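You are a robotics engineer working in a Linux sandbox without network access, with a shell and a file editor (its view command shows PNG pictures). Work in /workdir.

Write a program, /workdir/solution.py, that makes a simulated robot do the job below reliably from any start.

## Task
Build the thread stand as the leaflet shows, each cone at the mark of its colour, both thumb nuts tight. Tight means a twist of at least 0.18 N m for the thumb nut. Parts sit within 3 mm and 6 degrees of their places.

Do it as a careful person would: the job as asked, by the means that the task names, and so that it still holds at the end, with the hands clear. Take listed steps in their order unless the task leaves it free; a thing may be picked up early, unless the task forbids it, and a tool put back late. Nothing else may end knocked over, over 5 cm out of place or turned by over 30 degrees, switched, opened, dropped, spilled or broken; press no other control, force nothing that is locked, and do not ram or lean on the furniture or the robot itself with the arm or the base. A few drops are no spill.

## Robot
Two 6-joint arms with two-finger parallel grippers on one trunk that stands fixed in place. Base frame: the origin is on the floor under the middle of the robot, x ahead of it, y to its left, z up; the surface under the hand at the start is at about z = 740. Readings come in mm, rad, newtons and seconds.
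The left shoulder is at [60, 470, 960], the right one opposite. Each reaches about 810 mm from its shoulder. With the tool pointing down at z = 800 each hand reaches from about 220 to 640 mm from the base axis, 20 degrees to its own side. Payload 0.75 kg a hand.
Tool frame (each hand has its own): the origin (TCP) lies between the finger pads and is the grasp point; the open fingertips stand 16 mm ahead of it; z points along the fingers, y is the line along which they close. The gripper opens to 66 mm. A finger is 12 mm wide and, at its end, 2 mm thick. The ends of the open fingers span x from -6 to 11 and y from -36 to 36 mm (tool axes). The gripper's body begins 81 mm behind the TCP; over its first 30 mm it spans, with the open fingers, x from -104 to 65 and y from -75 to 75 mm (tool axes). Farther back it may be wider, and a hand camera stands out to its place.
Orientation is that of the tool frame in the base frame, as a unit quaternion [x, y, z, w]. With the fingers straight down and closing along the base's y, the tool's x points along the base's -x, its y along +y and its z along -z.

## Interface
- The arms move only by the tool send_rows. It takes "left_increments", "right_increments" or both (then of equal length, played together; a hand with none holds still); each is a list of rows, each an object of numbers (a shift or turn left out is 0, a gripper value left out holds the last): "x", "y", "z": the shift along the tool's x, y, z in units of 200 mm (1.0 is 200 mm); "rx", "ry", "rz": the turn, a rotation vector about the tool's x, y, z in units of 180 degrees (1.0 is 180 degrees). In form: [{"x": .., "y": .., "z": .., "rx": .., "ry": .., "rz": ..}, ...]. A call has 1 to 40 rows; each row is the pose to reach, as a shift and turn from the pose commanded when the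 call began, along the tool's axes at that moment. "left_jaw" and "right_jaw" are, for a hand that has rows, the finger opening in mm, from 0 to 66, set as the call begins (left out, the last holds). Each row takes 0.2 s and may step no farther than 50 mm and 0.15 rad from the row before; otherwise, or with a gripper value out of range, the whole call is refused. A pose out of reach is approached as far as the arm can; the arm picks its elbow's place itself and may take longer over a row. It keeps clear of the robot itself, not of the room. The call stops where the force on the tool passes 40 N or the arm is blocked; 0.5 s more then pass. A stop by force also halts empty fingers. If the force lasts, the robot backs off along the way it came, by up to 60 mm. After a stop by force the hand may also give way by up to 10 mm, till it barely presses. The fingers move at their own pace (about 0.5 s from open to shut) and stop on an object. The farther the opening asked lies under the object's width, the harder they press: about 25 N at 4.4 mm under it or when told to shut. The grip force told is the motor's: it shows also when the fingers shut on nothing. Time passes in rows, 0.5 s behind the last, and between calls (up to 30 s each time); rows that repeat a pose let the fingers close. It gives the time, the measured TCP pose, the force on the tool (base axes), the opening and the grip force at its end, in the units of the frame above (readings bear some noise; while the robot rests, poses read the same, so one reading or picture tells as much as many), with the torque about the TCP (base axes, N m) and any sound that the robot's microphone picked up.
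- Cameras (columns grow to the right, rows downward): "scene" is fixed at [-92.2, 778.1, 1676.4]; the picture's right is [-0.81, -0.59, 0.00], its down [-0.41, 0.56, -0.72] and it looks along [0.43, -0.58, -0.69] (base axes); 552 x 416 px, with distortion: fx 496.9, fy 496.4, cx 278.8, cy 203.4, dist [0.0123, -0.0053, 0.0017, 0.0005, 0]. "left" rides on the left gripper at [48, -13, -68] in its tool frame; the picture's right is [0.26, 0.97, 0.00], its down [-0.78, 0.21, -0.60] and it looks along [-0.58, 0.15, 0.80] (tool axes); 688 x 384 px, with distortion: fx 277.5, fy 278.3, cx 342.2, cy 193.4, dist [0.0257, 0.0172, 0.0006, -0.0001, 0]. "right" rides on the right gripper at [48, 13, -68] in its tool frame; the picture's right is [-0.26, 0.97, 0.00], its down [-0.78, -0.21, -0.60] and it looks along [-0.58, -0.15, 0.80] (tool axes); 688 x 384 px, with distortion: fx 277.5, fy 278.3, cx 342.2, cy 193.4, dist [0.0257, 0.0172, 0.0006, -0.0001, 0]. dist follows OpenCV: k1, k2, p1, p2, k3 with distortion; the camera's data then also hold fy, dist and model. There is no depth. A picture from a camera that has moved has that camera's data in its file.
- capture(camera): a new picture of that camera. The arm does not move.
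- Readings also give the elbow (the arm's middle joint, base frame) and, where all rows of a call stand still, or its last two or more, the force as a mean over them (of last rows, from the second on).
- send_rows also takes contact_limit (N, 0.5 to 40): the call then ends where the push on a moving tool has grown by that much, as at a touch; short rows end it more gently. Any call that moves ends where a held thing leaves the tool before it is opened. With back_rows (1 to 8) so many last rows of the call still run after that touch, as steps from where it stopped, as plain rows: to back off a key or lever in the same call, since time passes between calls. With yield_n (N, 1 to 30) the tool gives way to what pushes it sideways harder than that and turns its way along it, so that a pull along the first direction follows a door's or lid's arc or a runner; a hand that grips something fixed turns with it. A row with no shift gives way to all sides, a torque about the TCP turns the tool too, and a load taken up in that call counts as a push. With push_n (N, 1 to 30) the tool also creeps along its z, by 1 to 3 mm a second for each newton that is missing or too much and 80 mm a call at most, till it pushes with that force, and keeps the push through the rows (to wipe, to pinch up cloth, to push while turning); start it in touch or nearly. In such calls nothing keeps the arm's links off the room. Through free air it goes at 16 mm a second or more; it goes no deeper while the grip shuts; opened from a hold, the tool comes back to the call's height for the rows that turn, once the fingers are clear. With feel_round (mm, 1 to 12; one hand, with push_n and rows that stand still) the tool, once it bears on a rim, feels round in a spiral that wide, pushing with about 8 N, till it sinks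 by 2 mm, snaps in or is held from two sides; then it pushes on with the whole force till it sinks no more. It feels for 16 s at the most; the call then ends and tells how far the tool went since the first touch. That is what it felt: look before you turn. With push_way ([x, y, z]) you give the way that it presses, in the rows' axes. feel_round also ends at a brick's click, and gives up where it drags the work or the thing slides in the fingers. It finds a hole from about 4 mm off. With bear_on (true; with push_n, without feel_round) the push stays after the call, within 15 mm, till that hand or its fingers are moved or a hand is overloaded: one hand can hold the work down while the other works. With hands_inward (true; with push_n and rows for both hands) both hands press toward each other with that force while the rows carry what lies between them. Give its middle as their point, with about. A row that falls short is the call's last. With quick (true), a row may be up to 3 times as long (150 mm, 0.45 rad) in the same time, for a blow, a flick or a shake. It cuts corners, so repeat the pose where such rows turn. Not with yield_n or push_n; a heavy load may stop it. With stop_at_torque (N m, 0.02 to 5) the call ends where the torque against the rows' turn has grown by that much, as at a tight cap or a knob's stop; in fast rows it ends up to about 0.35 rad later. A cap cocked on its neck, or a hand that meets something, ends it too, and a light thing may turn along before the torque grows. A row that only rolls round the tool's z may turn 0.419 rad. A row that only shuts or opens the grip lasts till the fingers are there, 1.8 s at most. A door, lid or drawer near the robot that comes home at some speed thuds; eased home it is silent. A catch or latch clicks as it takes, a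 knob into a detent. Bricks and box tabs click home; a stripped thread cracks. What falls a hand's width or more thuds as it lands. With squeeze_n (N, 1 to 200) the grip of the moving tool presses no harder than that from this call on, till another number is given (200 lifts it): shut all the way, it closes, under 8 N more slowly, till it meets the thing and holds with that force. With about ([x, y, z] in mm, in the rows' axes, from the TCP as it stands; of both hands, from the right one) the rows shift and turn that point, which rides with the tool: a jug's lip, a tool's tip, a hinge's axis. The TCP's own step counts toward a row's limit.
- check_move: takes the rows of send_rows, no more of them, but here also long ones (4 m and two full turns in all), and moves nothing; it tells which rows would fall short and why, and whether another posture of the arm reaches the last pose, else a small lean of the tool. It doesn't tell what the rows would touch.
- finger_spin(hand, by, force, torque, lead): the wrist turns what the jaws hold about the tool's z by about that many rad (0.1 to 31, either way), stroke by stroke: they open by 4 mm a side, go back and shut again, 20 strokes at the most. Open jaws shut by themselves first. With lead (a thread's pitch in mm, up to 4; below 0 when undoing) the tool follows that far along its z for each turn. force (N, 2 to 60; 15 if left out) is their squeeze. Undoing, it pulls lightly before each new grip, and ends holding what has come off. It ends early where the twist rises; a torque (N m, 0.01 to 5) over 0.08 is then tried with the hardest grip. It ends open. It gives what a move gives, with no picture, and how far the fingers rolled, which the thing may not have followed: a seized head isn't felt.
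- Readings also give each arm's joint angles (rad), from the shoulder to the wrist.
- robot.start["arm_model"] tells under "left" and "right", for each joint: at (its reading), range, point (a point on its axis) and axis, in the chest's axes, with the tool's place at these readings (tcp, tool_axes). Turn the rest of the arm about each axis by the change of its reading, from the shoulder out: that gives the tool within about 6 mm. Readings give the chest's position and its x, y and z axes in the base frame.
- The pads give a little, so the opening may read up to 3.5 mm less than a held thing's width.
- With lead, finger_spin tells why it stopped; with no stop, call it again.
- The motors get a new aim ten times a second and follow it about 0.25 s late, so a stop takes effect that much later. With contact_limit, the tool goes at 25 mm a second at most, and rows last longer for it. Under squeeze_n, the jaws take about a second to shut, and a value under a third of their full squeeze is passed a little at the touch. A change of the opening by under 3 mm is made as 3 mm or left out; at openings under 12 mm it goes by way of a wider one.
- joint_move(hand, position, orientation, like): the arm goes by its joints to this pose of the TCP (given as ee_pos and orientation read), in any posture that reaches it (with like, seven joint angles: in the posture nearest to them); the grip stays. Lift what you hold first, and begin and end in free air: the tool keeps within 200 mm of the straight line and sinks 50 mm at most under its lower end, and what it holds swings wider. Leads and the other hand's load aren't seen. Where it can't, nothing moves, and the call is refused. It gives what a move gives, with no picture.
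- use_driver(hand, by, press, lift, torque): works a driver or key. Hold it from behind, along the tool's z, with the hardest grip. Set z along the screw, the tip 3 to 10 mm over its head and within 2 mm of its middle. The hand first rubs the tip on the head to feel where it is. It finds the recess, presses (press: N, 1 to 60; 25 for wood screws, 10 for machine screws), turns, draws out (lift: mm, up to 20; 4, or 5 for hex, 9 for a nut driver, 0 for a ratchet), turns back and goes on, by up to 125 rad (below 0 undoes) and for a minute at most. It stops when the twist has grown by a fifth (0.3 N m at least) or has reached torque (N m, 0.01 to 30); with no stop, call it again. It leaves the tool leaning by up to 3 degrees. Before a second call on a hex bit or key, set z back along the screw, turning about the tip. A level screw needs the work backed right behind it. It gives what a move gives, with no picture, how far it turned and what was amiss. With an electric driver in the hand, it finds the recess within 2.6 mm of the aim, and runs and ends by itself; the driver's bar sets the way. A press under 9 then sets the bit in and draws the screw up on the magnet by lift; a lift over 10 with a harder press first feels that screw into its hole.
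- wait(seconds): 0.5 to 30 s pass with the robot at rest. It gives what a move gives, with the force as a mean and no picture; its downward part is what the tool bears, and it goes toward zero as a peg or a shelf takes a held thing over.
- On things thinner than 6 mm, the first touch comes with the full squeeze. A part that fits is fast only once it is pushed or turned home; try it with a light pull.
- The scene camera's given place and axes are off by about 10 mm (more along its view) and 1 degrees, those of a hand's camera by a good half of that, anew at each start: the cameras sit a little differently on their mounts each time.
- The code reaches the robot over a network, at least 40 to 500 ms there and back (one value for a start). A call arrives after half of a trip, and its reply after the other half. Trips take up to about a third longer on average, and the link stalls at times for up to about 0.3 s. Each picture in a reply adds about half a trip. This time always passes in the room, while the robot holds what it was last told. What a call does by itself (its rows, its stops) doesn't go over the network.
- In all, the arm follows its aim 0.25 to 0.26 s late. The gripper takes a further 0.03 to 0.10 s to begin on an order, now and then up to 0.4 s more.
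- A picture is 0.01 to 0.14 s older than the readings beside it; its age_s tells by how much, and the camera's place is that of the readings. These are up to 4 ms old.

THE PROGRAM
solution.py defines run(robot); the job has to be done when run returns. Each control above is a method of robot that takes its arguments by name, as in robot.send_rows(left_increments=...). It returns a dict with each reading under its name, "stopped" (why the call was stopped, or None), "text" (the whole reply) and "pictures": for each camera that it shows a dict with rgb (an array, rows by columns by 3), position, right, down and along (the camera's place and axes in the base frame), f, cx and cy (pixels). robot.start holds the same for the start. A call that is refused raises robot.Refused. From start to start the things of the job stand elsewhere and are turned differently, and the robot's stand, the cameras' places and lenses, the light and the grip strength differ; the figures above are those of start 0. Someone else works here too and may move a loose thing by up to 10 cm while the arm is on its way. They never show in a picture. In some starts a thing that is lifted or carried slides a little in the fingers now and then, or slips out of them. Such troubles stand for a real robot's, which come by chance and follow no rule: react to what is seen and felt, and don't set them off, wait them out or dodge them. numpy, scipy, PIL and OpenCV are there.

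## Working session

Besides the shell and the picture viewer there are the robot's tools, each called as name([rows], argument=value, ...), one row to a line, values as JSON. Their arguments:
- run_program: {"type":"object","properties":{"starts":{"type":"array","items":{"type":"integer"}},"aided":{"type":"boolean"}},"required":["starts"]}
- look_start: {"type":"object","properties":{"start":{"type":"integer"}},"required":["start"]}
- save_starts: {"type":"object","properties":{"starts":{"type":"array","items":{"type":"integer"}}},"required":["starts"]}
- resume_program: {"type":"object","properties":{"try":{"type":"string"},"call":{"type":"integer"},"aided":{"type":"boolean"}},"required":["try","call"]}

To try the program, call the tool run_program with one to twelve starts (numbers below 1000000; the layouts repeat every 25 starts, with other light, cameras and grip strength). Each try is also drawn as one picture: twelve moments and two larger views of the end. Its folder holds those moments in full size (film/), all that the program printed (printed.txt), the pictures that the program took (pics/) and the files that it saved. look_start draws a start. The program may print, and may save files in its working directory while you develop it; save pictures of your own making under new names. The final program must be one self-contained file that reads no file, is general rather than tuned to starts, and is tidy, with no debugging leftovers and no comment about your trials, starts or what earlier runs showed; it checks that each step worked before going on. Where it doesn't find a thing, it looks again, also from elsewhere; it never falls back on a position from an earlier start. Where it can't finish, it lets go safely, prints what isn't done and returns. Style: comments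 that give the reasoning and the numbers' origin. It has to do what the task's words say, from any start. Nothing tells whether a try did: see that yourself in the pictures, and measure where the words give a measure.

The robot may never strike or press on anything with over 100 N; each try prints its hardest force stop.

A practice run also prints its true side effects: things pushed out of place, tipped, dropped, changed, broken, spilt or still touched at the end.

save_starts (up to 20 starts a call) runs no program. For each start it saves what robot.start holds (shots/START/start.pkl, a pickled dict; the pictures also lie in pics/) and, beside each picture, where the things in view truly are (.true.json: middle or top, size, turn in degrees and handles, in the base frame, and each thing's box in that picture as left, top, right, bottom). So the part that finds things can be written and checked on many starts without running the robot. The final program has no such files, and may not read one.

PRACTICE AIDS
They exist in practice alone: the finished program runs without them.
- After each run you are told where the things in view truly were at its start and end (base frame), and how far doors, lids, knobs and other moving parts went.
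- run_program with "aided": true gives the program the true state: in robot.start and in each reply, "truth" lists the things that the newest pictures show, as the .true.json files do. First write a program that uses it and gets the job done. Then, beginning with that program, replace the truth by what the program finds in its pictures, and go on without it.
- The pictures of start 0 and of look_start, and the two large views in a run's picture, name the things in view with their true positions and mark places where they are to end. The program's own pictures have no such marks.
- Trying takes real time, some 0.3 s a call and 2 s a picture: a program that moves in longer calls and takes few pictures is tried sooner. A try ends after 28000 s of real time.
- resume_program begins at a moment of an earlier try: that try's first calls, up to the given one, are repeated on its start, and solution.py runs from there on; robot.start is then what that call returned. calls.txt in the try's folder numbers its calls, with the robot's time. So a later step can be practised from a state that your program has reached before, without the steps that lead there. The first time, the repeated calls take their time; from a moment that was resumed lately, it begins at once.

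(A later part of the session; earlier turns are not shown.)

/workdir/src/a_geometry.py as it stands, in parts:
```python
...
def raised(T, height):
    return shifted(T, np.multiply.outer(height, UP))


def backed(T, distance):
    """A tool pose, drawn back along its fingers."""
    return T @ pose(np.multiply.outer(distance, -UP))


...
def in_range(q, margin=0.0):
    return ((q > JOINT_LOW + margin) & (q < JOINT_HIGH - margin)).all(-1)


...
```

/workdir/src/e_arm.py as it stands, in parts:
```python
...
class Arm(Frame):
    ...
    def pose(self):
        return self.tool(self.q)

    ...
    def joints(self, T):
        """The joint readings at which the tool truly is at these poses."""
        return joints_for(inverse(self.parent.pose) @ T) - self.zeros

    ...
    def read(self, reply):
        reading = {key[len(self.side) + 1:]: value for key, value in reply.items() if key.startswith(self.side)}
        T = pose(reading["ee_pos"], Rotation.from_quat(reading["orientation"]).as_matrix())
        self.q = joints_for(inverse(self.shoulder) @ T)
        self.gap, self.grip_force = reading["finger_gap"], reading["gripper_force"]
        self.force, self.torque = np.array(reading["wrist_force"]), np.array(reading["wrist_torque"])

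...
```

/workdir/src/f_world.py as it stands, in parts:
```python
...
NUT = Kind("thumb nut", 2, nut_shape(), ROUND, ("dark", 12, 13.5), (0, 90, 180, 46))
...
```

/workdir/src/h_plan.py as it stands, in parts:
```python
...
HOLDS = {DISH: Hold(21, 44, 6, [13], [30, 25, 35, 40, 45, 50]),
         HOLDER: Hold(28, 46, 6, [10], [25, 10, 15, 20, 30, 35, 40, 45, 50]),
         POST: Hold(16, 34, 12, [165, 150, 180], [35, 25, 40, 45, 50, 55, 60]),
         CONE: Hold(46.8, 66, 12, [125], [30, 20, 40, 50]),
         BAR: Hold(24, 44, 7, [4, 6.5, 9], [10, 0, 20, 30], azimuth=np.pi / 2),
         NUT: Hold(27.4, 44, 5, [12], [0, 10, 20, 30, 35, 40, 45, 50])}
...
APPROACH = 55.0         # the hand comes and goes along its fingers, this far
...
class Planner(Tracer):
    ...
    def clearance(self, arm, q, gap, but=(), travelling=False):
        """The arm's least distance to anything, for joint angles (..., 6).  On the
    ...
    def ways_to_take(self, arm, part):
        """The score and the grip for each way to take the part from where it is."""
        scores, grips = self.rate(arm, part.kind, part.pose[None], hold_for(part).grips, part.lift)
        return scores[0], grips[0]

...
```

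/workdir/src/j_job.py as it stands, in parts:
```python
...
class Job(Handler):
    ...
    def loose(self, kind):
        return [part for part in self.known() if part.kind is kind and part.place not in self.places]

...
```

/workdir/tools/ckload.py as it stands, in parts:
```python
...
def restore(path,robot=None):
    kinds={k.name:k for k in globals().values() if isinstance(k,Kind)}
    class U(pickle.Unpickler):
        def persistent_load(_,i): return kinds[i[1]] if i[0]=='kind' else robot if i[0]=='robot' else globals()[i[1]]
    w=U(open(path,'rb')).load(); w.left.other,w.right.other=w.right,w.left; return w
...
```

View /workdir/runs/022_start17/film.png

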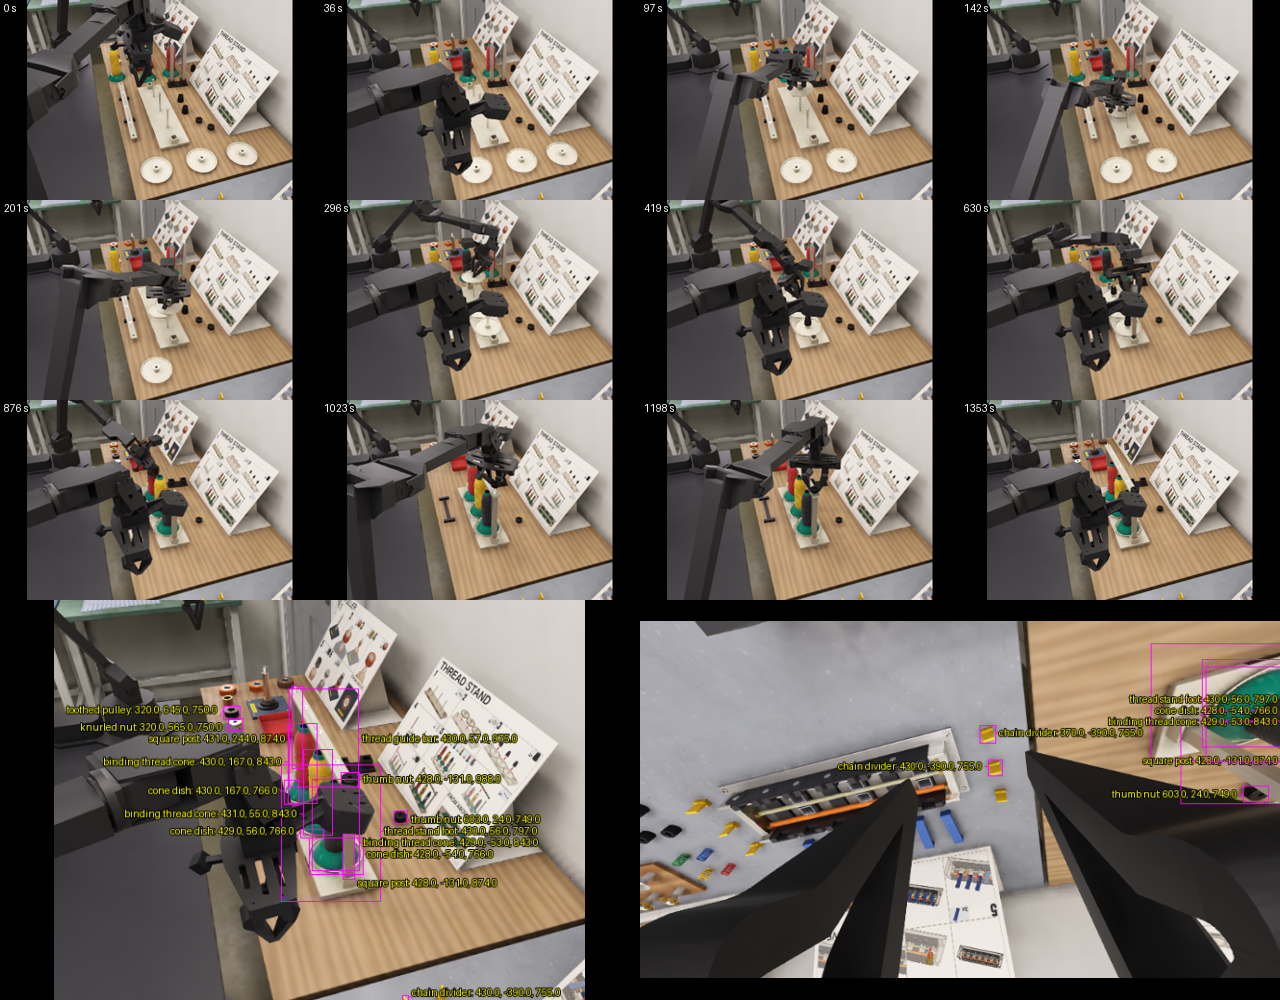

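```bash
cd /workdir; ls runs/022_start17/ck | tail -3; cat > /tmp/t1.py <<'E'
exec(open('/workdir/tools/ckload.py').read())
w=restore('/workdir/runs/022_start17/ck/0747.pkl')
w.setbacks=0
nut=w.loose(NUT)[0]; print(nut.pose[:3,3], w.leaflet.pose[:3,3], w.foot.pose[:3,3])
for arm in w.arms:
    print(arm.side, w.ways_to_take(arm,nut)[0])
    h=HOLDS[NUT]
    T=nut.pose@(NUT.turns@h.grips[:,None])
    q=arm.joints(T); ok=in_range(q,0.04)
    print(ok.astype(int))
    for i,j in zip(*np.nonzero(ok)):
        at=T[i,j]
        qq=arm.joints(np.array([at, backed(at, APPROACH / 2), backed(at, APPROACH), raised(at, 12), raised(at, 37)]))
        c=w.clearance(arm,qq,44)
        if c.min()>-12: print(i,j*15,c.round(),q[i,j].round(2),in_range(qq,0.04))
E
OMP_NUM_THREADS=1 python3 /tmp/t1.py; grep -n "def hand_spheres" -A28 src/b_shapes.py; grep -n "def surroundings_shape" -B3 -A22 src/b_shapes.py
```

```text
0735.pkl
0744.pkl
0747.pkl
[599.39  26.85 740.01] [645.28  57.51 740.4 ] [425.16  57.67 739.78]
left [-inf -inf -inf -inf -inf -inf -inf -inf]
[[0 0 0 0 0 0 0 0 0 0 0 0 0 0 0 0 0 0 0 0 0 0 0 0]
 [0 0 0 0 0 0 0 0 0 0 0 0 0 0 0 0 0 0 0 0 0 0 0 0]
 [0 0 0 0 0 0 0 0 0 0 0 0 0 0 0 0 0 0 0 0 0 0 0 0]
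 [0 0 0 0 0 0 0 0 0 0 0 0 0 0 0 0 0 0 0 0 0 0 0 0]
 [0 0 0 0 0 0 0 0 0 0 0 0 0 0 0 0 0 0 0 0 0 1 1 1]
 [0 0 0 0 0 0 0 0 0 0 0 0 0 0 0 0 0 0 0 0 0 1 1 1]
 [1 0 0 0 0 0 0 0 0 0 0 0 0 0 0 0 0 0 0 0 1 1 1 1]
 [1 0 0 0 0 0 0 0 0 0 0 0 0 0 0 0 0 0 0 0 1 1 0 1]]
right [-inf -inf -inf -inf -inf -inf -inf -inf]
[[0 0 0 0 0 0 0 0 0 0 0 0 0 0 0 0 0 0 0 0 0 0 0 0]
 [0 0 0 0 0 0 0 0 0 0 0 0 0 0 0 0 0 0 0 0 0 0 0 0]
 [0 0 0 0 0 0 0 0 0 0 0 0 0 0 0 0 0 0 0 0 0 0 0 0]
 [0 0 0 0 0 0 0 0 0 0 0 0 0 0 0 0 0 0 0 0 0 0 0 0]
 [0 0 0 0 0 0 0 0 0 0 0 0 0 0 0 0 0 0 0 0 0 0 0 0]
 [0 0 0 0 0 0 0 0 0 0 0 0 0 0 0 0 0 0 0 0 0 0 0 0]
 [0 0 0 0 0 0 0 0 0 0 0 0 0 0 0 0 0 0 0 0 0 0 0 0]
 [0 0 0 0 0 0 0 0 0 0 0 0 0 0 0 0 0 0 0 0 0 0 0 0]]
302:def hand_spheres(gap):
303-    """Spheres (x, y, z, r) that fill the hand, in the tool frame.  The sizes follow the
304-    task's figures and pictures of one hand by the other."""
305-    g = gap / 2
306-    rods = [[(0, 0, -105, 27), (0, 0, -200, 34)],                   # motor and wrist
307-            [(-45, 0, -115, 14), (-80, 0, -110, 28)],               # bracket with its box
308-            [(54, -14, -76, 14), (54, 14, -76, 14)],                # camera
309-            [(-8, -48, -84, 19), (-8, 48, -84, 19)], [(6, -48, -84, 19), (6, 48, -84, 19)]]     # rail
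310-    for way in (1, -1):
311-        for x in (-13, 10):
312-            rods.append([(x / 4 + 2, way * (g + 9), -10, 7), (x, way * (g + 17), -45, 12),
313-                         (x, way * (g + 22), -72, 15)])
314-        rods.append([(3, way * (g + 1), 16, 0), (3, way * (g + 4), 2, 0)])    # the tips, as points
315-    return np.vstack([polyline(rod, max(1, round(np.linalg.norm(np.subtract(*rod[:2])) / 22))) for rod in rods])
273-    return s
274-
275-
276:def surroundings_shape():
277-    """What to keep clear of, measured from the middle of the leaflet's lower edge."""
278-    s = Shape()
279-    for x, y, top in (((-900, -460), (-2000, 2000), 95),        # the robot's platform
280-                      ((200, 600), (-2000, 2000), 900),         # the wall
281-                      ((-265, -115), (385, 540), 30),           # the left neighbour's tray,
282-                      ((-410, 0), (480, 1500), 40),             # small parts
283-                      ((-280, 0), (540, 1500), 140),            # and work
284-                      ((-410, 200), (-1500, -420), 60),         # the right neighbour's parts
285-                      ((-20, 200), (-1500, -480), 300)):        # and leaflet
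286-        s.box(np.ptp(x) / 2, np.ptp(y) / 2, -200, top, (np.mean(x), np.mean(y)))
287-    add_easel(s, (-42, 595))                                    # the left neighbour's leaflet
288-    return s
289-
290-
291-def fingers_shape(gap):
292-    """The fingers' outline in the tool frame, as the hand's camera sees it."""
293-    s = Shape()
294-    for way in (1, -1):
295-        g = way * gap / 2
296-        s.line((8.1, g, 16), (-1.8, g, 16), (0, -way, 0), (0, 0, 1), DARK, step=1.5)
297-        s.line((-1.8, g, 16), (-21.9, g + 5.55 * way, -40), (0, -way, 0), (-1, 0, 0.25), DARK, step=2.5)
298-        s.line((8.1, g + 1.9 * way, 16), (14.4, g + 15.9 * way, -16), (1, 0, 0.25), (0, way, 0.4), DARK, step=1.5)
```

```bash
cd /workdir; for d in runs/022_start*; do echo $d; grep -E "plan cpu.* thumb nut belief" $d/log.txt | sed -E 's/tilt [0-9]+ truth.*\] tilt [0-9]+ ->/->/; s/thumb nut belief//' ; done; grep -h -E "SETBACK" runs/022_start{3,4,10,13,14,16,18,19,26,27}/log.txt | wc -l
```

```text
runs/022_start10
  plan cpu 26.8  [546. -86. 749.] -> a free spot [261. -96. 740.] tilt 0
  plan cpu 17.5  [529. -23. 749.] -> a free spot [ 549. -107.  740.] tilt 0
  plan cpu 0.5  [262. -94. 749.] -> the right thumb nut [ 423. -128.  979.] tilt 0
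  plan cpu 13.4  [ 550. -107.  749.] -> a free spot [ 311. -108.  740.] tilt 0
  plan cpu 0.3  [ 312. -106.  749.] -> the left thumb nut [435. 245. 978.] tilt 0
runs/022_start13
  plan cpu 15.7  [571. -86. 749.] -> a free spot [358.  14. 740.] tilt 0
  plan cpu 0.4  [361.  16. 749.] -> the left thumb nut [442. 345. 979.] tilt 0
  plan cpu 0.1  [578. -15. 749.] -> the right thumb nut [454. -28. 979.] tilt 0
runs/022_start14
  plan cpu 22.1  [ 582. -140.  749.] -> a free spot [345. -62. 740.] tilt 0
  plan cpu 0.4  [346. -60. 749.] -> the left thumb nut [419. 255. 979.] tilt 0
  plan cpu 0.1  [561. -59. 749.] -> the right thumb nut [ 441. -117.  978.] tilt 0
runs/022_start15
  plan cpu 35.7  [516.  39. 749.] -> a free spot [521. 235. 740.] tilt 0
runs/022_start16
  plan cpu 22.5  [ 584. -124.  749.] -> a free spot [332. -64. 740.] tilt 0
  plan cpu 0.4  [332. -64. 749.] -> the left thumb nut [428. 267. 979.] tilt 0
  plan cpu 0.0  [595. -12. 749.] -> the right thumb nut [ 427. -107.  979.] tilt 0
runs/022_start17
  plan cpu 22.7  [594. -94. 749.] -> a free spot [344. -20. 740.] tilt 0
  plan cpu 0.5  [345. -20. 749.] -> the right thumb nut [ 427. -130.  979.] tilt 0
  plan cpu 13.2  [565. -42. 749.] -> a free spot [342. 105. 740.] tilt 0
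runs/022_start18
  plan cpu 17.9  [580.  60. 749.] -> a free spot [ 357. -103.  740.] tilt 0
  plan cpu 0.3  [ 355. -104.  749.] -> the left thumb nut [442. 337. 978.] tilt 0
  plan cpu 0.0  [595. -28. 749.] -> the right thumb nut [423. -36. 980.] tilt 0
runs/022_start19
  plan cpu 23.7  [ 571. -128.  749.] -> a free spot [271. -37. 740.] tilt 0
  plan cpu 0.4  [271. -36. 749.] -> the left thumb nut [453. 246. 978.] tilt 0
  plan cpu 0.1  [567. -72. 749.] -> the right thumb nut [ 444. -127.  979.] tilt 0
runs/022_start26
  plan cpu 30.2  [ 585. -210.  749.] -> a free spot [300. -66. 740.] tilt 0
  plan cpu 0.4  [301. -65. 749.] -> the left thumb nut [446. 293. 979.] tilt 0
  plan cpu 0.1  [545.  -8. 749.] -> the right thumb nut [444. -81. 979.] tilt 0
runs/022_start27
  plan cpu 23.7  [566.  75. 749.] -> a free spot [330. -99. 740.] tilt 0
  plan cpu 0.3  [ 332. -101.  749.] -> the right thumb nut [436. -72. 979.] tilt 0
  plan cpu 12.3  [558. -61. 749.] -> a free spot [344. -45. 740.] tilt 0
  plan cpu 0.3  [347. -43. 749.] -> the left thumb nut [429. 301. 978.] tilt 0
runs/022_start3
  plan cpu 26.3  [568.  44. 749.] -> a free spot [308. -66. 740.] tilt 0
  plan cpu 0.4  [310. -68. 749.] -> the left thumb nut [435. 341. 978.] tilt 0
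  plan cpu 0.1  [563. -44. 749.] -> the right thumb nut [426. -32. 980.] tilt 0
runs/022_start4
  plan cpu 21.9  [ 574. -119.  753.] -> a free spot [ 547. -146.  759.] tilt 107
  plan cpu 22.5  [ 551. -146.  756.] -> a free spot [ 555. -145.  757.] tilt 99
  plan cpu 8.0  [ 556. -151.  754.] -> a free spot [ 452. -199.  742.] tilt 17
  plan cpu 7.1  [ 552. -155.  752.] -> a free spot [ 467. -219.  742.] tilt 17
  plan cpu 11.0  [ 511. -183.  749.] -> a free spot [ 406. -192.  741.] tilt 8
  plan cpu 18.7  [ 398. -183.  749.] -> a free spot [ 411. -196.  757.] tilt 100
  plan cpu 6.2  [ 410. -201.  754.] -> a free spot [ 286. -274.  742.] tilt 15
  plan cpu 21.8  [ 286. -273.  749.] -> a free spot [254. -86. 740.] tilt 0
  plan cpu 0.5  [254. -86. 749.] -> the right thumb nut [ 418. -115.  979.] tilt 0
  plan cpu 13.6  [526. -66. 749.] -> a free spot [304. -61. 740.] tilt 0
  plan cpu 0.3  [305. -60. 749.] -> the left thumb nut [424. 258. 978.] tilt 0
19
```

```bash
cd /workdir; for s in 4 10 13 14 26; do echo "== $s"; grep -n -E "SETBACK|RECOVER|LOSE" runs/022_start$s/log.txt | cut -c1-160; done
```

```text
== 4
170:   LOSE thumb nut
211:#181 t417 RECOVER thumb nut belief [ 574. -119.  753.] tilt 97 truth [578.0, -122.0, 749.0] tilt 0
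282:#236 t588 SETBACK the thumb nut cannot be set down as it is held
285:#236 t588 SETBACK the thumb nut cannot be set down as it is held
312:#255 t629 SETBACK the thumb nut cannot be set down as it is held
315:#255 t629 SETBACK the thumb nut cannot be set down as it is held
427:   LOSE thumb nut
446:#360 t852 RECOVER thumb nut belief [ 398. -183.  749.] tilt 178 truth [400.0, -187.0, 749.0] tilt 180
530:   LOSE thumb nut
560:#449 t1080 RECOVER thumb nut belief [ 286. -272.  749.] tilt 0 truth [288.0, -276.0, 749.0] tilt 0
586:   LOSE cone
626:#496 t1204 RECOVER cone belief [660. 362. 827.] tilt 0 truth [665.0, 356.0, 824.0] tilt 0
== 10
39:   LOSE holder
74:#69 t178 RECOVER holder belief [598.  75. 757.] tilt 0 truth [607.0, 77.0, 757.0] tilt 0
120:   LOSE dish
122:#105 t266 SETBACK the dish has been moved
132:#110 t282 RECOVER dish belief [ 371. -229.  750.] tilt 0 truth [379.0, -228.0, 750.0] tilt 0
181:   LOSE holder
211:#172 t428 RECOVER holder belief [599.  76. 757.] tilt 0 truth [607.0, 77.0, 757.0] tilt 0
414:#336 t795 SETBACK the left arm cannot go straight to [ 423. -134.  957.]
418:#337 t803 SETBACK the post cannot be set down as it is held
== 13
62:   LOSE holder
101:#86 t235 SETBACK the holder is not found
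121:#96 t310 SETBACK the holder is not found
142:#105 t398 SETBACK the holder is not found
183:#127 t586 RECOVER holder belief [716. 409. 757.] tilt 0 truth [712.0, 416.0, 757.0] tilt 0
== 14
153:#136 t254 SETBACK the dish does not go on
== 26
74:#69 t160 SETBACK the dish cannot be set down as it is held
77:#69 t160 SETBACK the dish cannot be set down as it is held
112:   LOSE holder
195:#168 t360 RECOVER holder belief [605. 101. 757.] tilt 0 truth [610.0, 98.0, 757.0] tilt 0
436:#365 t813 SETBACK the left arm cannot go straight to [442. -91. 959.]
440:#366 t820 SETBACK the post cannot be set down as it is held
489:#405 t907 SETBACK the left arm cannot go straight to [442. -90. 961.]
493:#406 t913 SETBACK the post cannot be set down as it is held
```

```bash
cd /workdir; for a in "4 170" "10 39" "10 181" "13 62" "26 112" "4 586"; do set -- $a; echo "== $1"; sed -n "$(($2-3)),$(($2+2))p" runs/022_start$1/log.txt | cut -c1-260; done; cat tools/mont.py
```

```text
== 4
   #150 t306 l glide z38.9 miss [ 0.42 -0.45 -0.02] rot [-0.08 -0.04 -0.13] F [-2.5  2.   1.2] g44.0 lag [-3  5  8 -4  8  0] 
   #151 t307 l jaw (0,) -> 20.7 f25.0 F [-5.   5.2  3.9]
   #152 t312 l glide z130.3 miss [-0.43 -0.6   0.19] rot [-0.06  0.31 -0.18] F [-0.5  0.3 -1.3] g20.7 lag [ 0 50  6 -7  4  4] 
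   LOSE thumb nut
  #153 t312 l look cpu 1.0: foot[93/15] dish*[71/25][ 0.2 -0.1  0.1][-0.   0.2  0. ] thumb[17/13]MISSLOST
== checkpoint 153
== 10
      trim asked [ 2.3  0.   0.   0.  10.7  0. ] got [ 2.7 -1.6 -5.1  6.9 18.3 -7.4]
      trim asked [-2.2  7.2 -1.6  0.   0.   0. ] got [-2.7  7.  -1.7  1.7 -1.7  3.7]
   #41 t105 TAP beside [0.27 0.3 ] ended [ 1.49  1.78 -1.75] F [-1.6 -1.7  3.9]
   LOSE holder
  #42 t105 r look cpu 0.9: dish*[83/20] holde[21/13]MISSLOST
   FAILED [0.27 0.3  1.42 1.81]
== 10
      trim asked [ 1.   0.   0.   0.  -5.1  0. ] got [-0.   0.3  0.4  0.7 -1.1  1. ]
      trim asked [-0.2  0.  -2.4  0.   0.   0. ] got [ -0.9   0.9  -1.8   5.3  -0.  -11.1]
   #150 t364 TAP beside [ 0.32 -0.14] ended [ 0.86 -0.43 -3.55] F [-5.3  5.8  7.2]
   LOSE holder
  #151 t364 l look cpu 0.8: dish*[79/23] holde[27/22]MISSLOST
   FAILED [ 0.32 -0.14  0.88 -0.39]
== 13
  #60 t127 r look cpu 0.7: foot[81/12] dish*[69/17]
   #61 t129 r jaw (44,) -> 43.5 f0.1 F [-2.4 -1.3  2.5]
   #62 t132 r glide z83.5 miss [0.11 0.34 0.97] rot [-0.21 -0.19  0.03] F [ 3.4  4.4 -0.5] g43.5 lag [ -4  47   1   9  -4 -11] 
   LOSE holder
  #63 t132 r look cpu 0.4: foot[62/33][-0.2  0.2  0. ][-0.  0.  0.] dish[84/22][-0.2  0.1 -0.9][ 0.1 -0.2  0. ] holde[26/17]MISSLOST leafl[79/6][ 5.1 -0.1  0. ][-0.   0.   0.1]
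== checkpoint 63
== 26
      trim asked [ 2.6 -9.4  0.   0.  -6.8  0. ] got [  3.8  -5.  -21.5  -3.5   2.2   0.8]
      trim asked [-0.3  0.   9.6  0.   0.   0. ] got [-0.2 -9.5 16.6  2.3 -6.   1.8]
   #96 t218 TAP beside [-0.41  0.3 ] ended [ 0.39  0.46 -3.74] F [0.5 1.3 2. ]
   LOSE holder
  #97 t218 r look cpu 1.0: dish*[82/23] holde[19/20]MISSLOST
   FAILED [-0.41  0.3   0.2   0.59]
== 4
   #466 t1134 l glide z124.2 miss [-0.73  0.47 -2.47] rot [-0.24  0.3   0.24] F [ 0.1 -0.4  1. ] g28.6 lag [  4   4  -2 -12   1   9] 
      trim asked [ 1.1  0.   0.   0.  -2.3  0. ] got [ 0.7  2.6  2.4  4.4 -3.7 -5. ]
   #468 t1138 TAP beside [0.18 0.18] ended [ 0.04  0.07 -3.36] F [-3.4  0.2  7.1]
   LOSE cone
  #469 t1138 l look cpu 1.2: foot[61/14][2.5 2.3 0. ][ 0.  -0.  -0.8] cone[68/18][1.2 2.2 0. ][0. 0. 0.] cone[30/10]MISSLOST post [93/9][ 4.2  2.1 -0. ][-0.  -0.   0.1] holde*[75/20]
   FAILED [ 0.18  0.18 -3.85 -2.06]
import sys, cv2, numpy as np
def mont(imgs, cols, scale=1.0, labels=None):
    h=max(i.shape[0] for i in imgs); w=max(i.shape[1] for i in imgs)
    rows=(len(imgs)+cols-1)//cols
    out=np.zeros((rows*h,cols*w,3),np.uint8)
    for k,i in enumerate(imgs):
        r,c=divmod(k,cols); out[r*h:r*h+i.shape[0],c*w:c*w+i.shape[1]]=i
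    if scale!=1: out=cv2.resize(out,None,fx=scale,fy=scale,interpolation=cv2.INTER_CUBIC if scale>1 else cv2.INTER_AREA)
    if labels:
        for k,l in enumerate(labels):
            r,c=divmod(k,cols); cv2.putText(out,str(l),(int(c*w*scale)+4,int(r*h*scale)+16),0,0.5,(0,0,0),3);cv2.putText(out,str(l),(int(c*w*scale)+4,int(r*h*scale)+16),0,0.5,(0,255,255),1)
    return out
if __name__=='__main__':
    out=sys.argv[1]; cols=int(sys.argv[2]); sc=float(sys.argv[3])
    fs=sys.argv[4:]
    cv2.imwrite(out,mont([cv2.imread(f) for f in fs],cols,sc,[f.split('/')[-1][:-4] for f in fs]))
```

```bash
cd /workdir; python3 tools/mont.py v/m.png 2 1 runs/022_start4/ov/0153.jpg runs/022_start10/ov/0042.jpg runs/022_start10/ov/0151.jpg runs/022_start13/ov/0063.jpg runs/022_start26/ov/0097.jpg runs/022_start4/ov/0469.jpg; python3 -c "
import cv2; print(cv2.imread('/workdir/v/m.png').shape)"
```

```text
(1152, 1376, 3)
```

View /workdir/v/m.png

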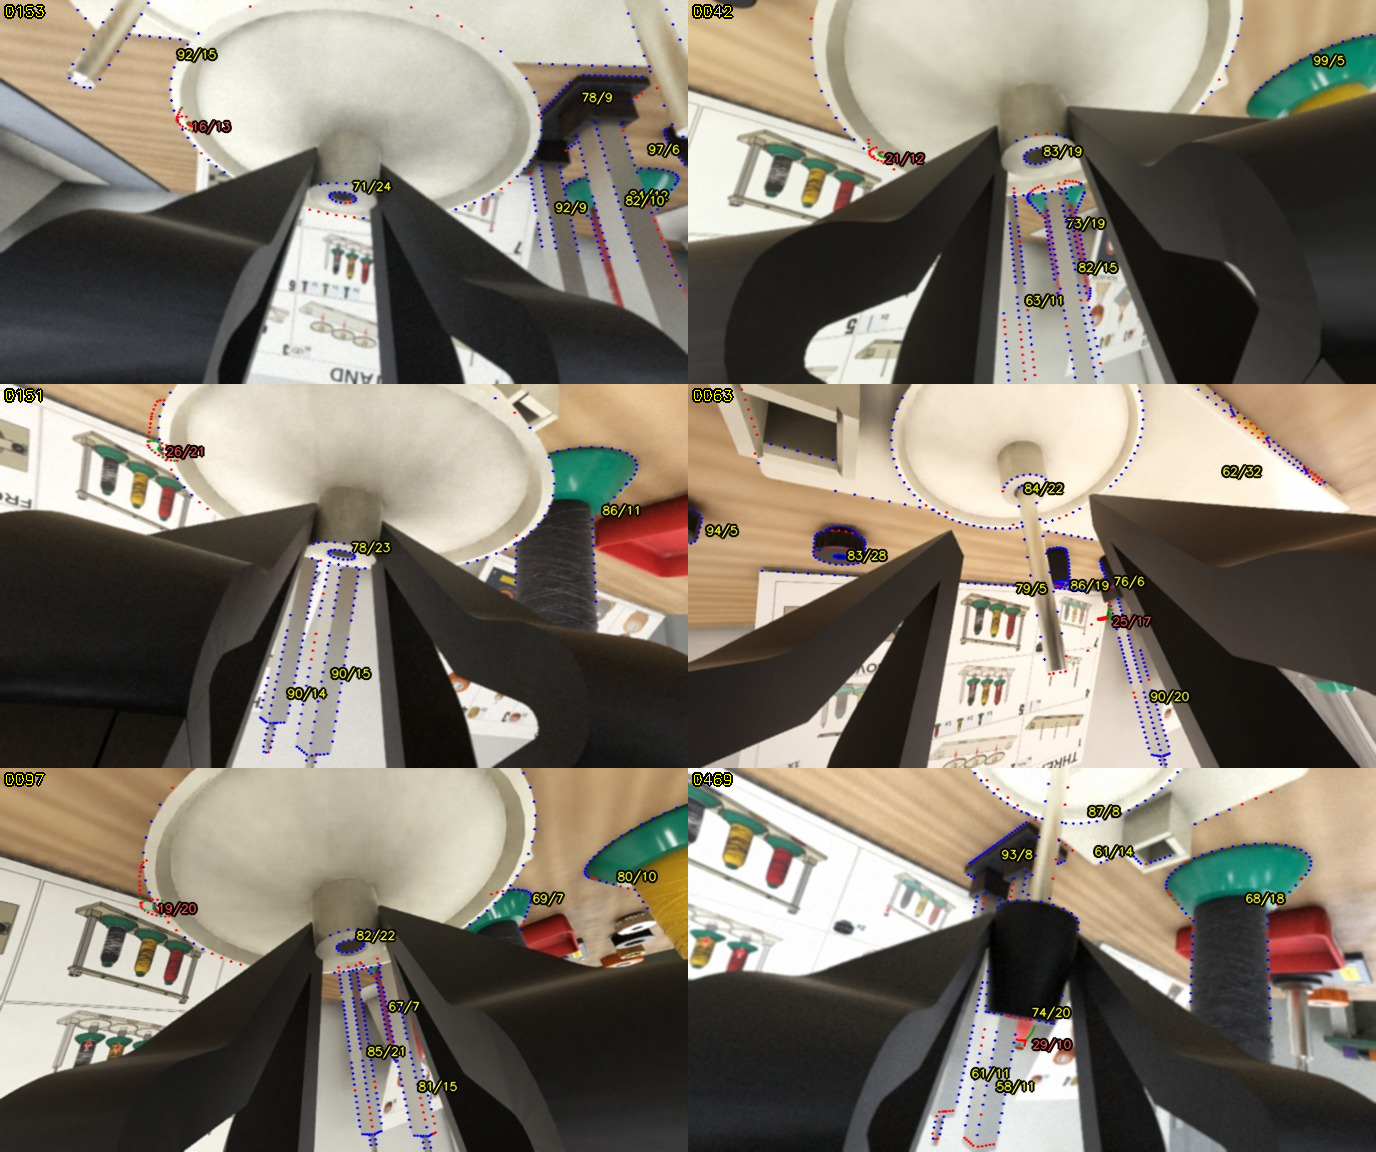

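```bash
cd /workdir; sed -n 171,330p runs/022_start4/log.txt | grep -v "trim asked" | cut -c1-210 | grep -v glide | head -90
```

```text
  #153 t312 l look cpu 1.0: foot[93/15] dish*[71/25][ 0.2 -0.1  0.1][-0.   0.2  0. ] thumb[17/13]MISSLOST
== checkpoint 153
#153 t312 PUT the left dish at [423. 182. 756.]
  #154 t320 l travel [424. 181. 900.] miss [-0.66  0.14 -0.32] cpu 0.2 dur 7.9
  #155 t320 l look cpu 0.9: dish*[82/24][-0.1  0.2 -0.1][ 0.2  0.1 -0. ]
   #158 t327 TAP beside [0.31 0.19] ended [-0.67  0.69 -6.95] F [0.7 0.1 1.4]
  #159 t327 l look cpu 0.8: dish*[82/24]
  #165 t337 l look cpu 0.8: foot[73/11] dish*[79/15]
   #166 t340 l jaw (44,) -> 43.7 f0.0 F [ 0.6 -1.6  1. ]
  #168 t343 l look cpu 0.3: foot[88/17]
== checkpoint 168
  #168 t343 trace cpu 4.7 hints [[322.0, 216.0, 753.0], [294.0, 344.0, 753.0], [327.0, 214.0, 755.0]]
  #170 t361 l travel [323. 276. 856.] miss [-0.26 -0.3   1.07] cpu 0.4 dur 17.7
   #171 t362 l jaw (66.0,) -> 65.8 f0.0 F [ 1.6 -2.  -0.4]
  #172 t362 l look cpu 0.4: foot[75/55]
  #172 t362 trace cpu 5.1 hints [[294.0, 343.0, 753.0], [295.0, 344.0, 753.0], [296.0, 341.0, 753.0]]
  #173 t372 l travel [236. 310. 860.] miss [ 0.65 -1.24  0.01] cpu 0.1 dur 10.1
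  #174 t372 l look cpu 0.4: foot[69/35][-0.  -0.2  0. ][ 0. -0. -0.] leafl[83/8][1.3 2.  0. ][-0.  0. -0.]
  #174 t372 trace cpu 6.1 hints [[372.0, 370.0, 755.0], [372.0, 371.0, 755.0], [371.0, 370.0, 754.0]]
  #175 t386 l travel [389. 450. 842.] miss [-1.45  0.06 -1.76] cpu 0.3 dur 14.1
  #176 t386 l look cpu 0.4: foot[83/17]
     bear 0.50 [301. 138. 746.] tilt 10
  #176 t386 trace cpu 6.2 hints [[573.0, -114.0, 753.0], [575.0, -115.0, 753.0], [303.0, 145.0, 753.0]]
  #177 t399 l travel [ 250.  560. 1060.] miss [-2.05 -1.08 -0.88] cpu 0.2 dur 12.3
  #178 t405 r travel [ 524. -130.  856.] miss [-0.09  1.22  0.86] cpu 0.3 dur 6.8
  #179 t405 r look cpu 0.1:
  #179 t405 trace cpu 4.9 hints [[574.0, -116.0, 753.0], [575.0, -115.0, 753.0], [575.0, -117.0, 753.0]]
  #180 t417 r travel [ 582. -158.  856.] miss [ 0.29 -1.11 -0.04] cpu 0.1 dur 11.3
  #181 t417 r look cpu 0.3: foot[84/8]
     bear 0.56 [ 574. -119.  753.] tilt 96
     bear 0.56 [ 574. -119.  750.] tilt 27
     bear 0.47 [ 577. -114.  752.] tilt 74
#181 t417 RECOVER thumb nut belief [ 574. -119.  753.] tilt 97 truth [578.0, -122.0, 749.0] tilt 0
  #182 t429 r travel [ 250. -400. 1040.] miss [ 1.52 -0.91  0.19] cpu 0.5 dur 12.7
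  #183 t436 l travel [347. 106. 862.] miss [ 0.33 -1.82 -1.58] cpu 0.4 dur 7.0
  #184 t436 l look cpu 0.4: foot[75/34]
#184 t436 SEATED the left dish True off [-0.34  0.07 -0.66] tilt 0.2
== checkpoint 184
  plan cpu 21.9 thumb nut belief [ 574. -119.  753.] tilt 97 truth [578.0, -122.0, 749.0] tilt 0 -> a free spot [ 547. -146.  759.] tilt 107
#184 t436 PICK thumb nut at [ 571. -128.  754.] by right lean 13 score 11.6
  #185 t466 l travel [ 250.  560. 1060.] miss [-0.69 -0.8  -0.14] cpu 0.5 dur 29.7
   #186 t467 r jaw (44,) -> 44.0 f0.0 F [1.  0.4 0.2]
  #187 t473 r travel [ 567. -147.  906.] miss [0.71 0.57 0.48] cpu 0.4 dur 6.0
  #188 t473 r look cpu 0.3: foot[91/14]
  #189 t476 r travel [ 572. -128.  818.] miss [ 1.65 -0.27  1.59] cpu 0.1 dur 2.8
  #190 t476 r look cpu 0.3: foot[78/6][-0.1 -0.4 -0. ][ 0.  0. -0.] leafl[79/9][-6.5  0.3 -0. ][ 0.  -0.   0.1]
  #192 t479 r look cpu 0.3: foot[88/5]
   #195 t484 r jaw (0,) -> 26.3 f25.3 F [-5.6 -4.1  0.1]
  #197 t486 r look cpu 1.5: foot[80/5] thumb*[63/20][ 2.  -0.7  1.9][-1.2  1.6 -1. ]
== checkpoint 197
#197 t486 PUT a free spot at [ 547. -146.  759.]
  #198 t492 r travel [ 537. -138.  792.] miss [-0.8  -0.47  1.66] cpu 0.1 dur 5.9
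  #199 t492 r look cpu 0.9: foot[85/15] thumb*[59/20]
  #202 t496 r look cpu 0.8: foot[91/13] thumb*[59/20]
   #203 t499 r jaw (44,) -> 44.2 f0.1 F [2.2 0.9 1. ]
  #205 t501 r look cpu 0.4: foot[78/21][-1.1  1.   0. ][-0.  0. -0.] cone[-1.1  0.9 -0. ][ 0.  0. -0.] cone[-1.1  0.9 -0. ][-0.  0.  0.] cone[-1.1  0.8  0. ][-0.  0.  0.] post [-1.1  0.8  0. ][ 0. -0. -0.] bar[
== checkpoint 205
  plan cpu 22.5 thumb nut belief [ 551. -146.  756.] tilt 122 truth [553.0, -150.0, 752.0] tilt 46 -> a free spot [ 555. -145.  757.] tilt 99
#205 t501 PICK thumb nut at [ 558. -151.  761.] by right lean 22 score 12.0
  #207 t533 r travel [ 507. -109.  900.] miss [1.61 1.6  1.96] cpu 0.1 dur 31.3
  #208 t533 r look cpu 0.1:
  #209 t535 r travel [ 531. -129.  815.] miss [0.04 3.17 3.15] cpu 0.1 dur 2.5
  #210 t535 r look cpu 0.1:
  #212 t538 r look cpu 0.1: thumb[65/22][-0.9  0.2  0.4][0.1 4.1 0. ]
   #215 t543 r jaw (0,) -> 26.3 f25.1 F [-2.8 -2.8  0.6]
  #217 t545 r look cpu 0.8: thumb*[6/29]
== checkpoint 217
#217 t545 PUT a free spot at [ 555. -145.  757.]
  #218 t553 r travel [ 556. -153.  786.] miss [-0.83 -1.54 -1.09] cpu 0.1 dur 7.9
  #219 t553 r look cpu 0.9: foot[65/5] thumb*[22/27]MISS
  #222 t557 r look cpu 0.9: thumb*[31/27]
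   #223 t560 r jaw (44,) -> 44.2 f0.0 F [-5.  -3.7  1. ]
  #225 t563 r look cpu 0.3: foot[88/15][ 0.3 -0.7 -0. ][ 0. -0. -0.] cone[ 0.4 -0.7  0. ][0. 0. 0.] cone[ 0.4 -0.8 -0. ][0. 0. 0.] post [98/5][ 0.4 -0.7  0. ][-0.  0. -0.] holde[93/29][ 0.3 -0.8 -0. ][ 0.  0. -
== checkpoint 225
  plan cpu 8.0 thumb nut belief [ 556. -151.  754.] tilt 91 truth [562.0, -163.0, 754.0] tilt 90 -> a free spot [ 452. -199.  742.] tilt 17
#225 t563 PICK thumb nut at [ 555. -142.  754.] by right lean 31 score 12.0
  #226 t575 r travel [ 567. -230.  889.] miss [1.54 0.26 0.37] cpu 0.1 dur 11.8
  #227 t575 r look cpu 0.5: foot[89/40]
  #228 t578 r travel [ 561. -184.  812.] miss [ 0.41 -0.7   0.63] cpu 0.1 dur 3.1
  #229 t578 r look cpu 0.4: foot[75/32]
  #231 t580 r look cpu 0.5: foot[77/27] post [85/8][-1.8 -0.4  0. ][-0.   0.   0.4]
   #234 t586 r jaw (0,) -> 26.0 f24.6 F [-5.3 -2.   1.2]
  #236 t588 r look cpu 1.8: foot[73/17] post [70/9][ 0.3 -0.8  0. ][-0.   0.   0.4] thumb*[63/21][ 3.6  0.2 -5.3][-0.7 17.7  1.1]
== checkpoint 236
#236 t588 PUT a free spot at [ 452. -199.  742.]
#236 t588 SETBACK the thumb nut cannot be set down as it is held
== checkpoint 236
#236 t588 PUT a free spot at [ 452. -199.  742.]
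#236 t588 SETBACK the thumb nut cannot be set down as it is held
== checkpoint 236
```

```bash
cd /workdir; cat tools/offtrace.py; sed -n 1,140p src/b_shapes.py
```

```text
exec(open('/workdir/tools/ckload.py').read())
def drawpose(sh,kind,T,im,col):
    S=inverse(sh.camera)@T; pts,_,_,look,_=kind.shape.edges(inverse(S)[:3,3]); uv=sh.view.pixels(apply(S,pts[~np.isnan(look[:,0])]))
    for p in uv: cv2.circle(im,tuple((np.clip(p,-50,2000)*16).astype(int)),10,col,-1,cv2.LINE_AA,4)
TALLY=[0]; _T=Tally.__init__
def _ti(s,*a): _T(s,*a); TALLY[0]=s
Tally.__init__=_ti
def desc(kind,T): return f'{apply(T,kind.middle).round()} tilt {tilt_of(T)/DEG:.0f} az {np.arctan2(T[1,2],T[0,2])/DEG:.0f}'
def test(run,ns,verbose=True,pic=None):
    w,_=load_shot(run,ns[0]); w.trail=[]
    for p in w.parts: p.strayed=True
    lost=w.lost(); kind=lost[0].kind; _b=Tracer.bear_out; _l=Tracer.lay_in
    def bear(s,kind,T):
        r=_b(s,kind,T)
        if verbose: print('     ',desc(kind,T),'fill %.2f'%filled(TALLY[0],apply(T,kind.body)).mean(),'->',desc(kind,r[1]),'%.2f'%r[0])
        return r
    Tracer.bear_out=bear
    for n in ns:
        _,sh=load_shot(run,n,w)
        for p in w.known([w.rests]): w.match(sh,p)
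        w.trail=w.trail[-5:]+[sh]; shots=list(w.trail); t=time.time(); known=w.known(); hints=w.trace()
        print(n,'%.1fs'%(time.time()-t),'hints',[h.mean(0).round().tolist() for h in hints[:4]],'' if w.lost() else 'FOUND '+desc(kind,lost[0].pose))
        if not w.lost(): break
    Tracer.bear_out=_b
    if pic:
        ims=[]
        for sh in shots[-4:]:
            im=np.clip(sh.view.rgb*sh.view.gain,0,255).astype(np.uint8)[:,:,::-1].copy(); l=lost[0].lost; lost[0].lost=True; m=w.trace_in(sh,kind); lost[0].lost=l
            if not lost[0].lost: drawpose(sh,kind,lost[0].pose,im,(255,0,255))
            ims.append(np.hstack([im,np.dstack([m[...,1]*100,m[...,0]*255,m[...,0]*255]).astype(np.uint8)]))
        cv2.imwrite(pic,np.vstack(ims))
    return w
if __name__=='__main__': test(sys.argv[1],list(map(int,sys.argv[2:])),pic='/workdir/v/a.png')
# ----------------------------------------------------------------------------
# Shapes: the edges that a camera can find on a part, and its solid bodies.
# ----------------------------------------------------------------------------

# How a face differs from what lies across its edge, as weights on R, G, B.
# White parts beat the wood most in blue, green ones fall short of it in red.
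WHITE = (0.0, 0.2, 0.8)
LIT = (0.33, 0.34, 0.33)
DARK = (-0.45, -0.4, -0.15)
GREEN = (-1.0, 0.0, 0.0)
TUBE = (-0.8, 0.6, 0.0)     # a cone's green core, even against black thread
ANY = (0.0, 0.0, 0.0)       # a change of colour, either way


class Shape:
    """Edges are kept as samples.  Each lies between a main face and a second
    one.  It is an outline where one of them is seen and a crease where both are."""

    def __init__(self):
        self.parts = []         # sampled edges
        self.flanks = []        # cone flanks, whose outline depends on the view
        self.boxes = []         # (low corner, high corner)
        self.drums = []         # (x, y, z low, z high, r low, r high)

    def add_edge(self, points, tangent, main, second, outline, crease):
        n = len(points)
        looks = [np.full(3, np.nan) if look is None else look for look in (outline, crease)]
        self.parts.append([np.broadcast_to(np.asarray(a, float), (n, 3))
                           for a in (points, tangent, main, second, *looks)])

    def line(self, a, b, main, second, outline, crease=None, step=4.0):
        a, b = np.array(a, float), np.array(b, float)
        n = int(np.clip(round(np.linalg.norm(b - a) / step), 4, 48))
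        t = np.linspace(0.5, n - 0.5, n)[:, None] / n * 0.9 + 0.05
        self.add_edge(a + t * (b - a), unit(b - a), unit(np.array(main, float)),
                      unit(np.array(second, float)), outline, crease)

    def ring(self, r, z, main, second, outline, crease=None, at=(0, 0), n=24):
        """A level circle; the faces' normals are given as (outward, upward).
        Each quarter counts as an edge of its own."""
        for a in np.split((np.arange(n) + 0.5) * 2 * np.pi / n, 4):
            out = np.c_[np.cos(a), np.sin(a), 0 * a]
            self.add_edge(r * out + (*at, z), np.cross(UP, out), unit(main[0] * out + main[1] * UP),
                          unit(second[0] * out + second[1] * UP), outline, crease)

    def frame(self, half_x, half_y, z, up, outline, crease=None, at=(0, 0), hole=False, step=4.0):
        """The four edges of a level face that looks up (1) or down (-1), or of a hole in it."""
        corners = np.array([(1, 1), (-1, 1), (-1, -1), (1, -1), (1, 1)]) * (half_x, half_y)
        for a, b in zip(corners, corners[1:]):
            wall = unit(np.r_[a + b, 0.0]) * (-1 if hole else 1)
            self.line((*(a + at), z), (*(b + at), z), up * UP, wall, outline, crease, step)

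    def uprights(self, half_x, half_y, low, high, outline, crease, at=(0, 0), step=4.0):
        for sx, sy in ((1, 1), (-1, 1), (-1, -1), (1, -1)):
            x, y = at[0] + sx * half_x, at[1] + sy * half_y
            self.line((x, y, low), (x, y, high), (sx, 0, 0), (0, sy, 0), outline, crease, step)

    def drum(self, low, high, r_low, r_high, look=None, at=(0, 0), n=6):
        self.drums.append((*at, low, high, r_low, r_high))
        if look is not None:
            self.flanks.append((*at, low, high, r_low, r_high, look, n))

    def box(self, half_x, half_y, low, high, at=(0, 0)):
        self.boxes.append((np.array([at[0] - half_x, at[1] - half_y, low]),
                           np.array([at[0] + half_x, at[1] + half_y, high])))

    def edges(self, eye):
        """The samples as seen from eye: points, tangents, a direction into the
        face that is seen, its look (NaN if the edge is hidden) and edge numbers."""
        points, tangent, main, second, outline, crease = (np.vstack(a) for a in zip(*self.parts))
        group = np.repeat(np.arange(len(self.parts)), [len(p[0]) for p in self.parts])
        ray = unit(eye - points)
        facing = np.c_[(main * ray).sum(1), (second * ray).sum(1)]
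        sees_main, sees_second = (facing > 0.02).T
        look = np.where((sees_main & sees_second)[:, None], crease, outline)
        # A face seen nearly edge-on puts a crease too close to the outline to tell them apart.
        look[~(sees_main | sees_second) | sees_main & sees_second & (facing.min(1) < 0.08)] = np.nan
        own, other = (np.where(sees_main[:, None], a, b) for a, b in ((main, second), (second, main)))
        into = unit((own * other).sum(1)[:, None] * own - other)
        found = [(points, tangent, into, look, group)]
        for x, y, low, high, r_low, r_high, look, n in self.flanks:
            slope = (r_high - r_low) / (high - low)
            cosine = (r_low + slope * (eye[2] - low)) / max(np.hypot(eye[0] - x, eye[1] - y), 1e-6)
            z = np.linspace(low, high, 2 * n + 1)[1::2, None]
            for way in (1, -1):
                a = np.arctan2(eye[1] - y, eye[0] - x) + way * np.arccos(np.clip(cosine, -1, 1))
                out = np.array([np.cos(a), np.sin(a), 0])
                found.append(((x, y, 0) + (r_low + slope * (z - low)) * out + z * UP,
                              np.tile(unit(UP + slope * out), (n, 1)), np.tile(-out, (n, 1)),
                              np.tile(look if abs(cosine) < 0.97 else (np.nan,) * 3, (n, 1)),
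                              np.full(n, len(self.parts) + len(found))))
        return [np.concatenate(a) for a in zip(*found)]

    def hides(self, eye, points, margin):
        """Whether the body, grown by margin, cuts the lines from eye to points."""
        way = points - eye
        way = np.where(np.abs(way) < 1e-9, 1e-9, way)
        end = 1 - 1.5 / np.linalg.norm(way, axis=1)     # an edge does not hide itself
        hidden = np.zeros(len(points), bool)
        for low, high in self.boxes:
            a, b = (low - margin - eye) / way, (high + margin - eye) / way
            hidden |= np.maximum(np.minimum(a, b).max(1), 0) < np.minimum(np.maximum(a, b).min(1), end)
        for x, y, low, high, r_low, r_high in self.drums:
            a, b = (low - margin - eye[2]) / way[:, 2], (high + margin - eye[2]) / way[:, 2]
            start, stop = np.maximum(np.minimum(a, b), 0), np.minimum(np.maximum(a, b), end)
            slope = (r_high - r_low) / (high - low)
            r, dr, off = r_low + margin + slope * (eye[2] - low), slope * way[:, 2], eye[:2] - (x, y)
            square = (way[:, :2] ** 2).sum(1) - dr ** 2
            linear = way[:, :2] @ off - r * dr
            nearest = np.clip(-linear / np.where(square > 1e-9, square, 1e-9), start, np.maximum(stop, start))
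            inside = [square * t * t + 2 * linear * t + off @ off - r * r < 0 for t in (start, stop, nearest)]
            hidden |= (start < stop) & np.any(inside, 0)
        return hidden

    def distance(self, points):
        """From points (n x 3) to the nearest solid body; below 0 inside it."""
        beyond = [np.maximum(low - points, points - high) for low, high in self.boxes]
        for x, y, low, high, r_low, r_high in self.drums:
            radius = np.interp(points[:, 2], (low, high), (r_low, r_high))
            slant = (high - low) / np.hypot(high - low, r_high - r_low)
            beyond.append(np.c_[(np.hypot(points[:, 0] - x, points[:, 1] - y) - radius) * slant,
                                np.maximum(low - points[:, 2], points[:, 2] - high)])
        return np.min([np.linalg.norm(np.maximum(b, 0), axis=1) + np.minimum(b.max(1), 0) for b in beyond], 0)

    def corners(self):
        """Points whose convex hull is the shape's."""
        circle = turn(2, np.arange(12) * np.pi / 6)[:, :, 0]
        return np.vstack([list(itertools.product(*zip(low, high))) for low, high in self.boxes]
                         + [r * circle + (x, y, z) for x, y, low, high, r_low, r_high in self.drums
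                            for r, z in ((r_low, low), (r_high, high))])


# The parts, measured in calibrated close-ups.  Each stands on z = 0 with its middle
# on the z axis; the foot's and the bar's length lies along y.
SPINDLES = (110.0, 0.0, -110.0)
SOCKETS = (187.0, -187.0)
PLATE_TOP, SOCKET_TOP, SPINDLE_TOP = 14.2, 38.8, 115.0
HUB_TOP, HOLDER_TOP, NUT_TOP = 20.5, 33.8, 18.3
POST_SHOULDER, POST_TOP = 215.0, 237.0
BAR_TOP, REST_TOP, RACK_FLOOR = 7.8, 14.0, 8.0
```

```bash
cd /workdir; OMP_NUM_THREADS=1 python3 tools/offtrace.py 022_start4 172 174 176 179 181 2>&1 | tail -14; python3 -c "
import cv2; im=cv2.imread('/workdir/v/a.png'); print(im.shape); cv2.imwrite('/workdir/v/a.png',im[768:])"
```

```text
      [ 574. -113.  752.] tilt 35 az -86 fill 0.45 -> [ 574. -113.  752.] tilt 35 az -86 0.00
      [ 572. -113.  753.] tilt 54 az 27 fill 0.44 -> [ 572. -113.  753.] tilt 54 az 27 0.00
      [ 573. -108.  753.] tilt 52 az -149 fill 0.44 -> [ 573. -108.  753.] tilt 52 az -149 0.00
      [ 571. -112.  756.] tilt 105 az -146 fill 0.42 -> [ 571. -112.  756.] tilt 105 az -146 0.00
176 2.8s hints [[574.0, -114.0, 753.0], [575.0, -115.0, 753.0], [574.0, -114.0, 753.0], [570.0, -108.0, 754.0]] 
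      [ 571. -115.  752.] tilt 39 az -3 fill 0.96 -> [ 571. -115.  752.] tilt 39 az -3 0.00
      [ 575. -114.  752.] tilt 29 az -102 fill 0.95 -> [ 575. -114.  752.] tilt 29 az -102 0.00
      [387. 458. 754.] tilt 83 az -179 fill 0.42 -> [387. 458. 754.] tilt 83 az -179 0.00
179 3.2s hints [[573.0, -115.0, 753.0], [574.0, -115.0, 753.0], [385.0, 459.0, 754.0]] 
      [ 574. -117.  753.] tilt 52 az 35 fill 1.00 -> [ 573. -117.  751.] tilt 30 az 19 0.54
      [ 576. -115.  754.] tilt 87 az -126 fill 1.00 -> [ 576. -115.  754.] tilt 87 az -126 0.00
      [386. 459. 754.] tilt 83 az -177 fill 0.40 -> [386. 459. 754.] tilt 83 az -177 0.00
      [385. 461. 754.] tilt 93 az -35 fill 0.34 -> [385. 461. 754.] tilt 93 az -35 0.00
181 4.1s hints [[575.0, -117.0, 753.0], [575.0, -116.0, 753.0], [384.0, 460.0, 754.0], [386.0, 460.0, 754.0]] 
(1536, 1376, 3)
```

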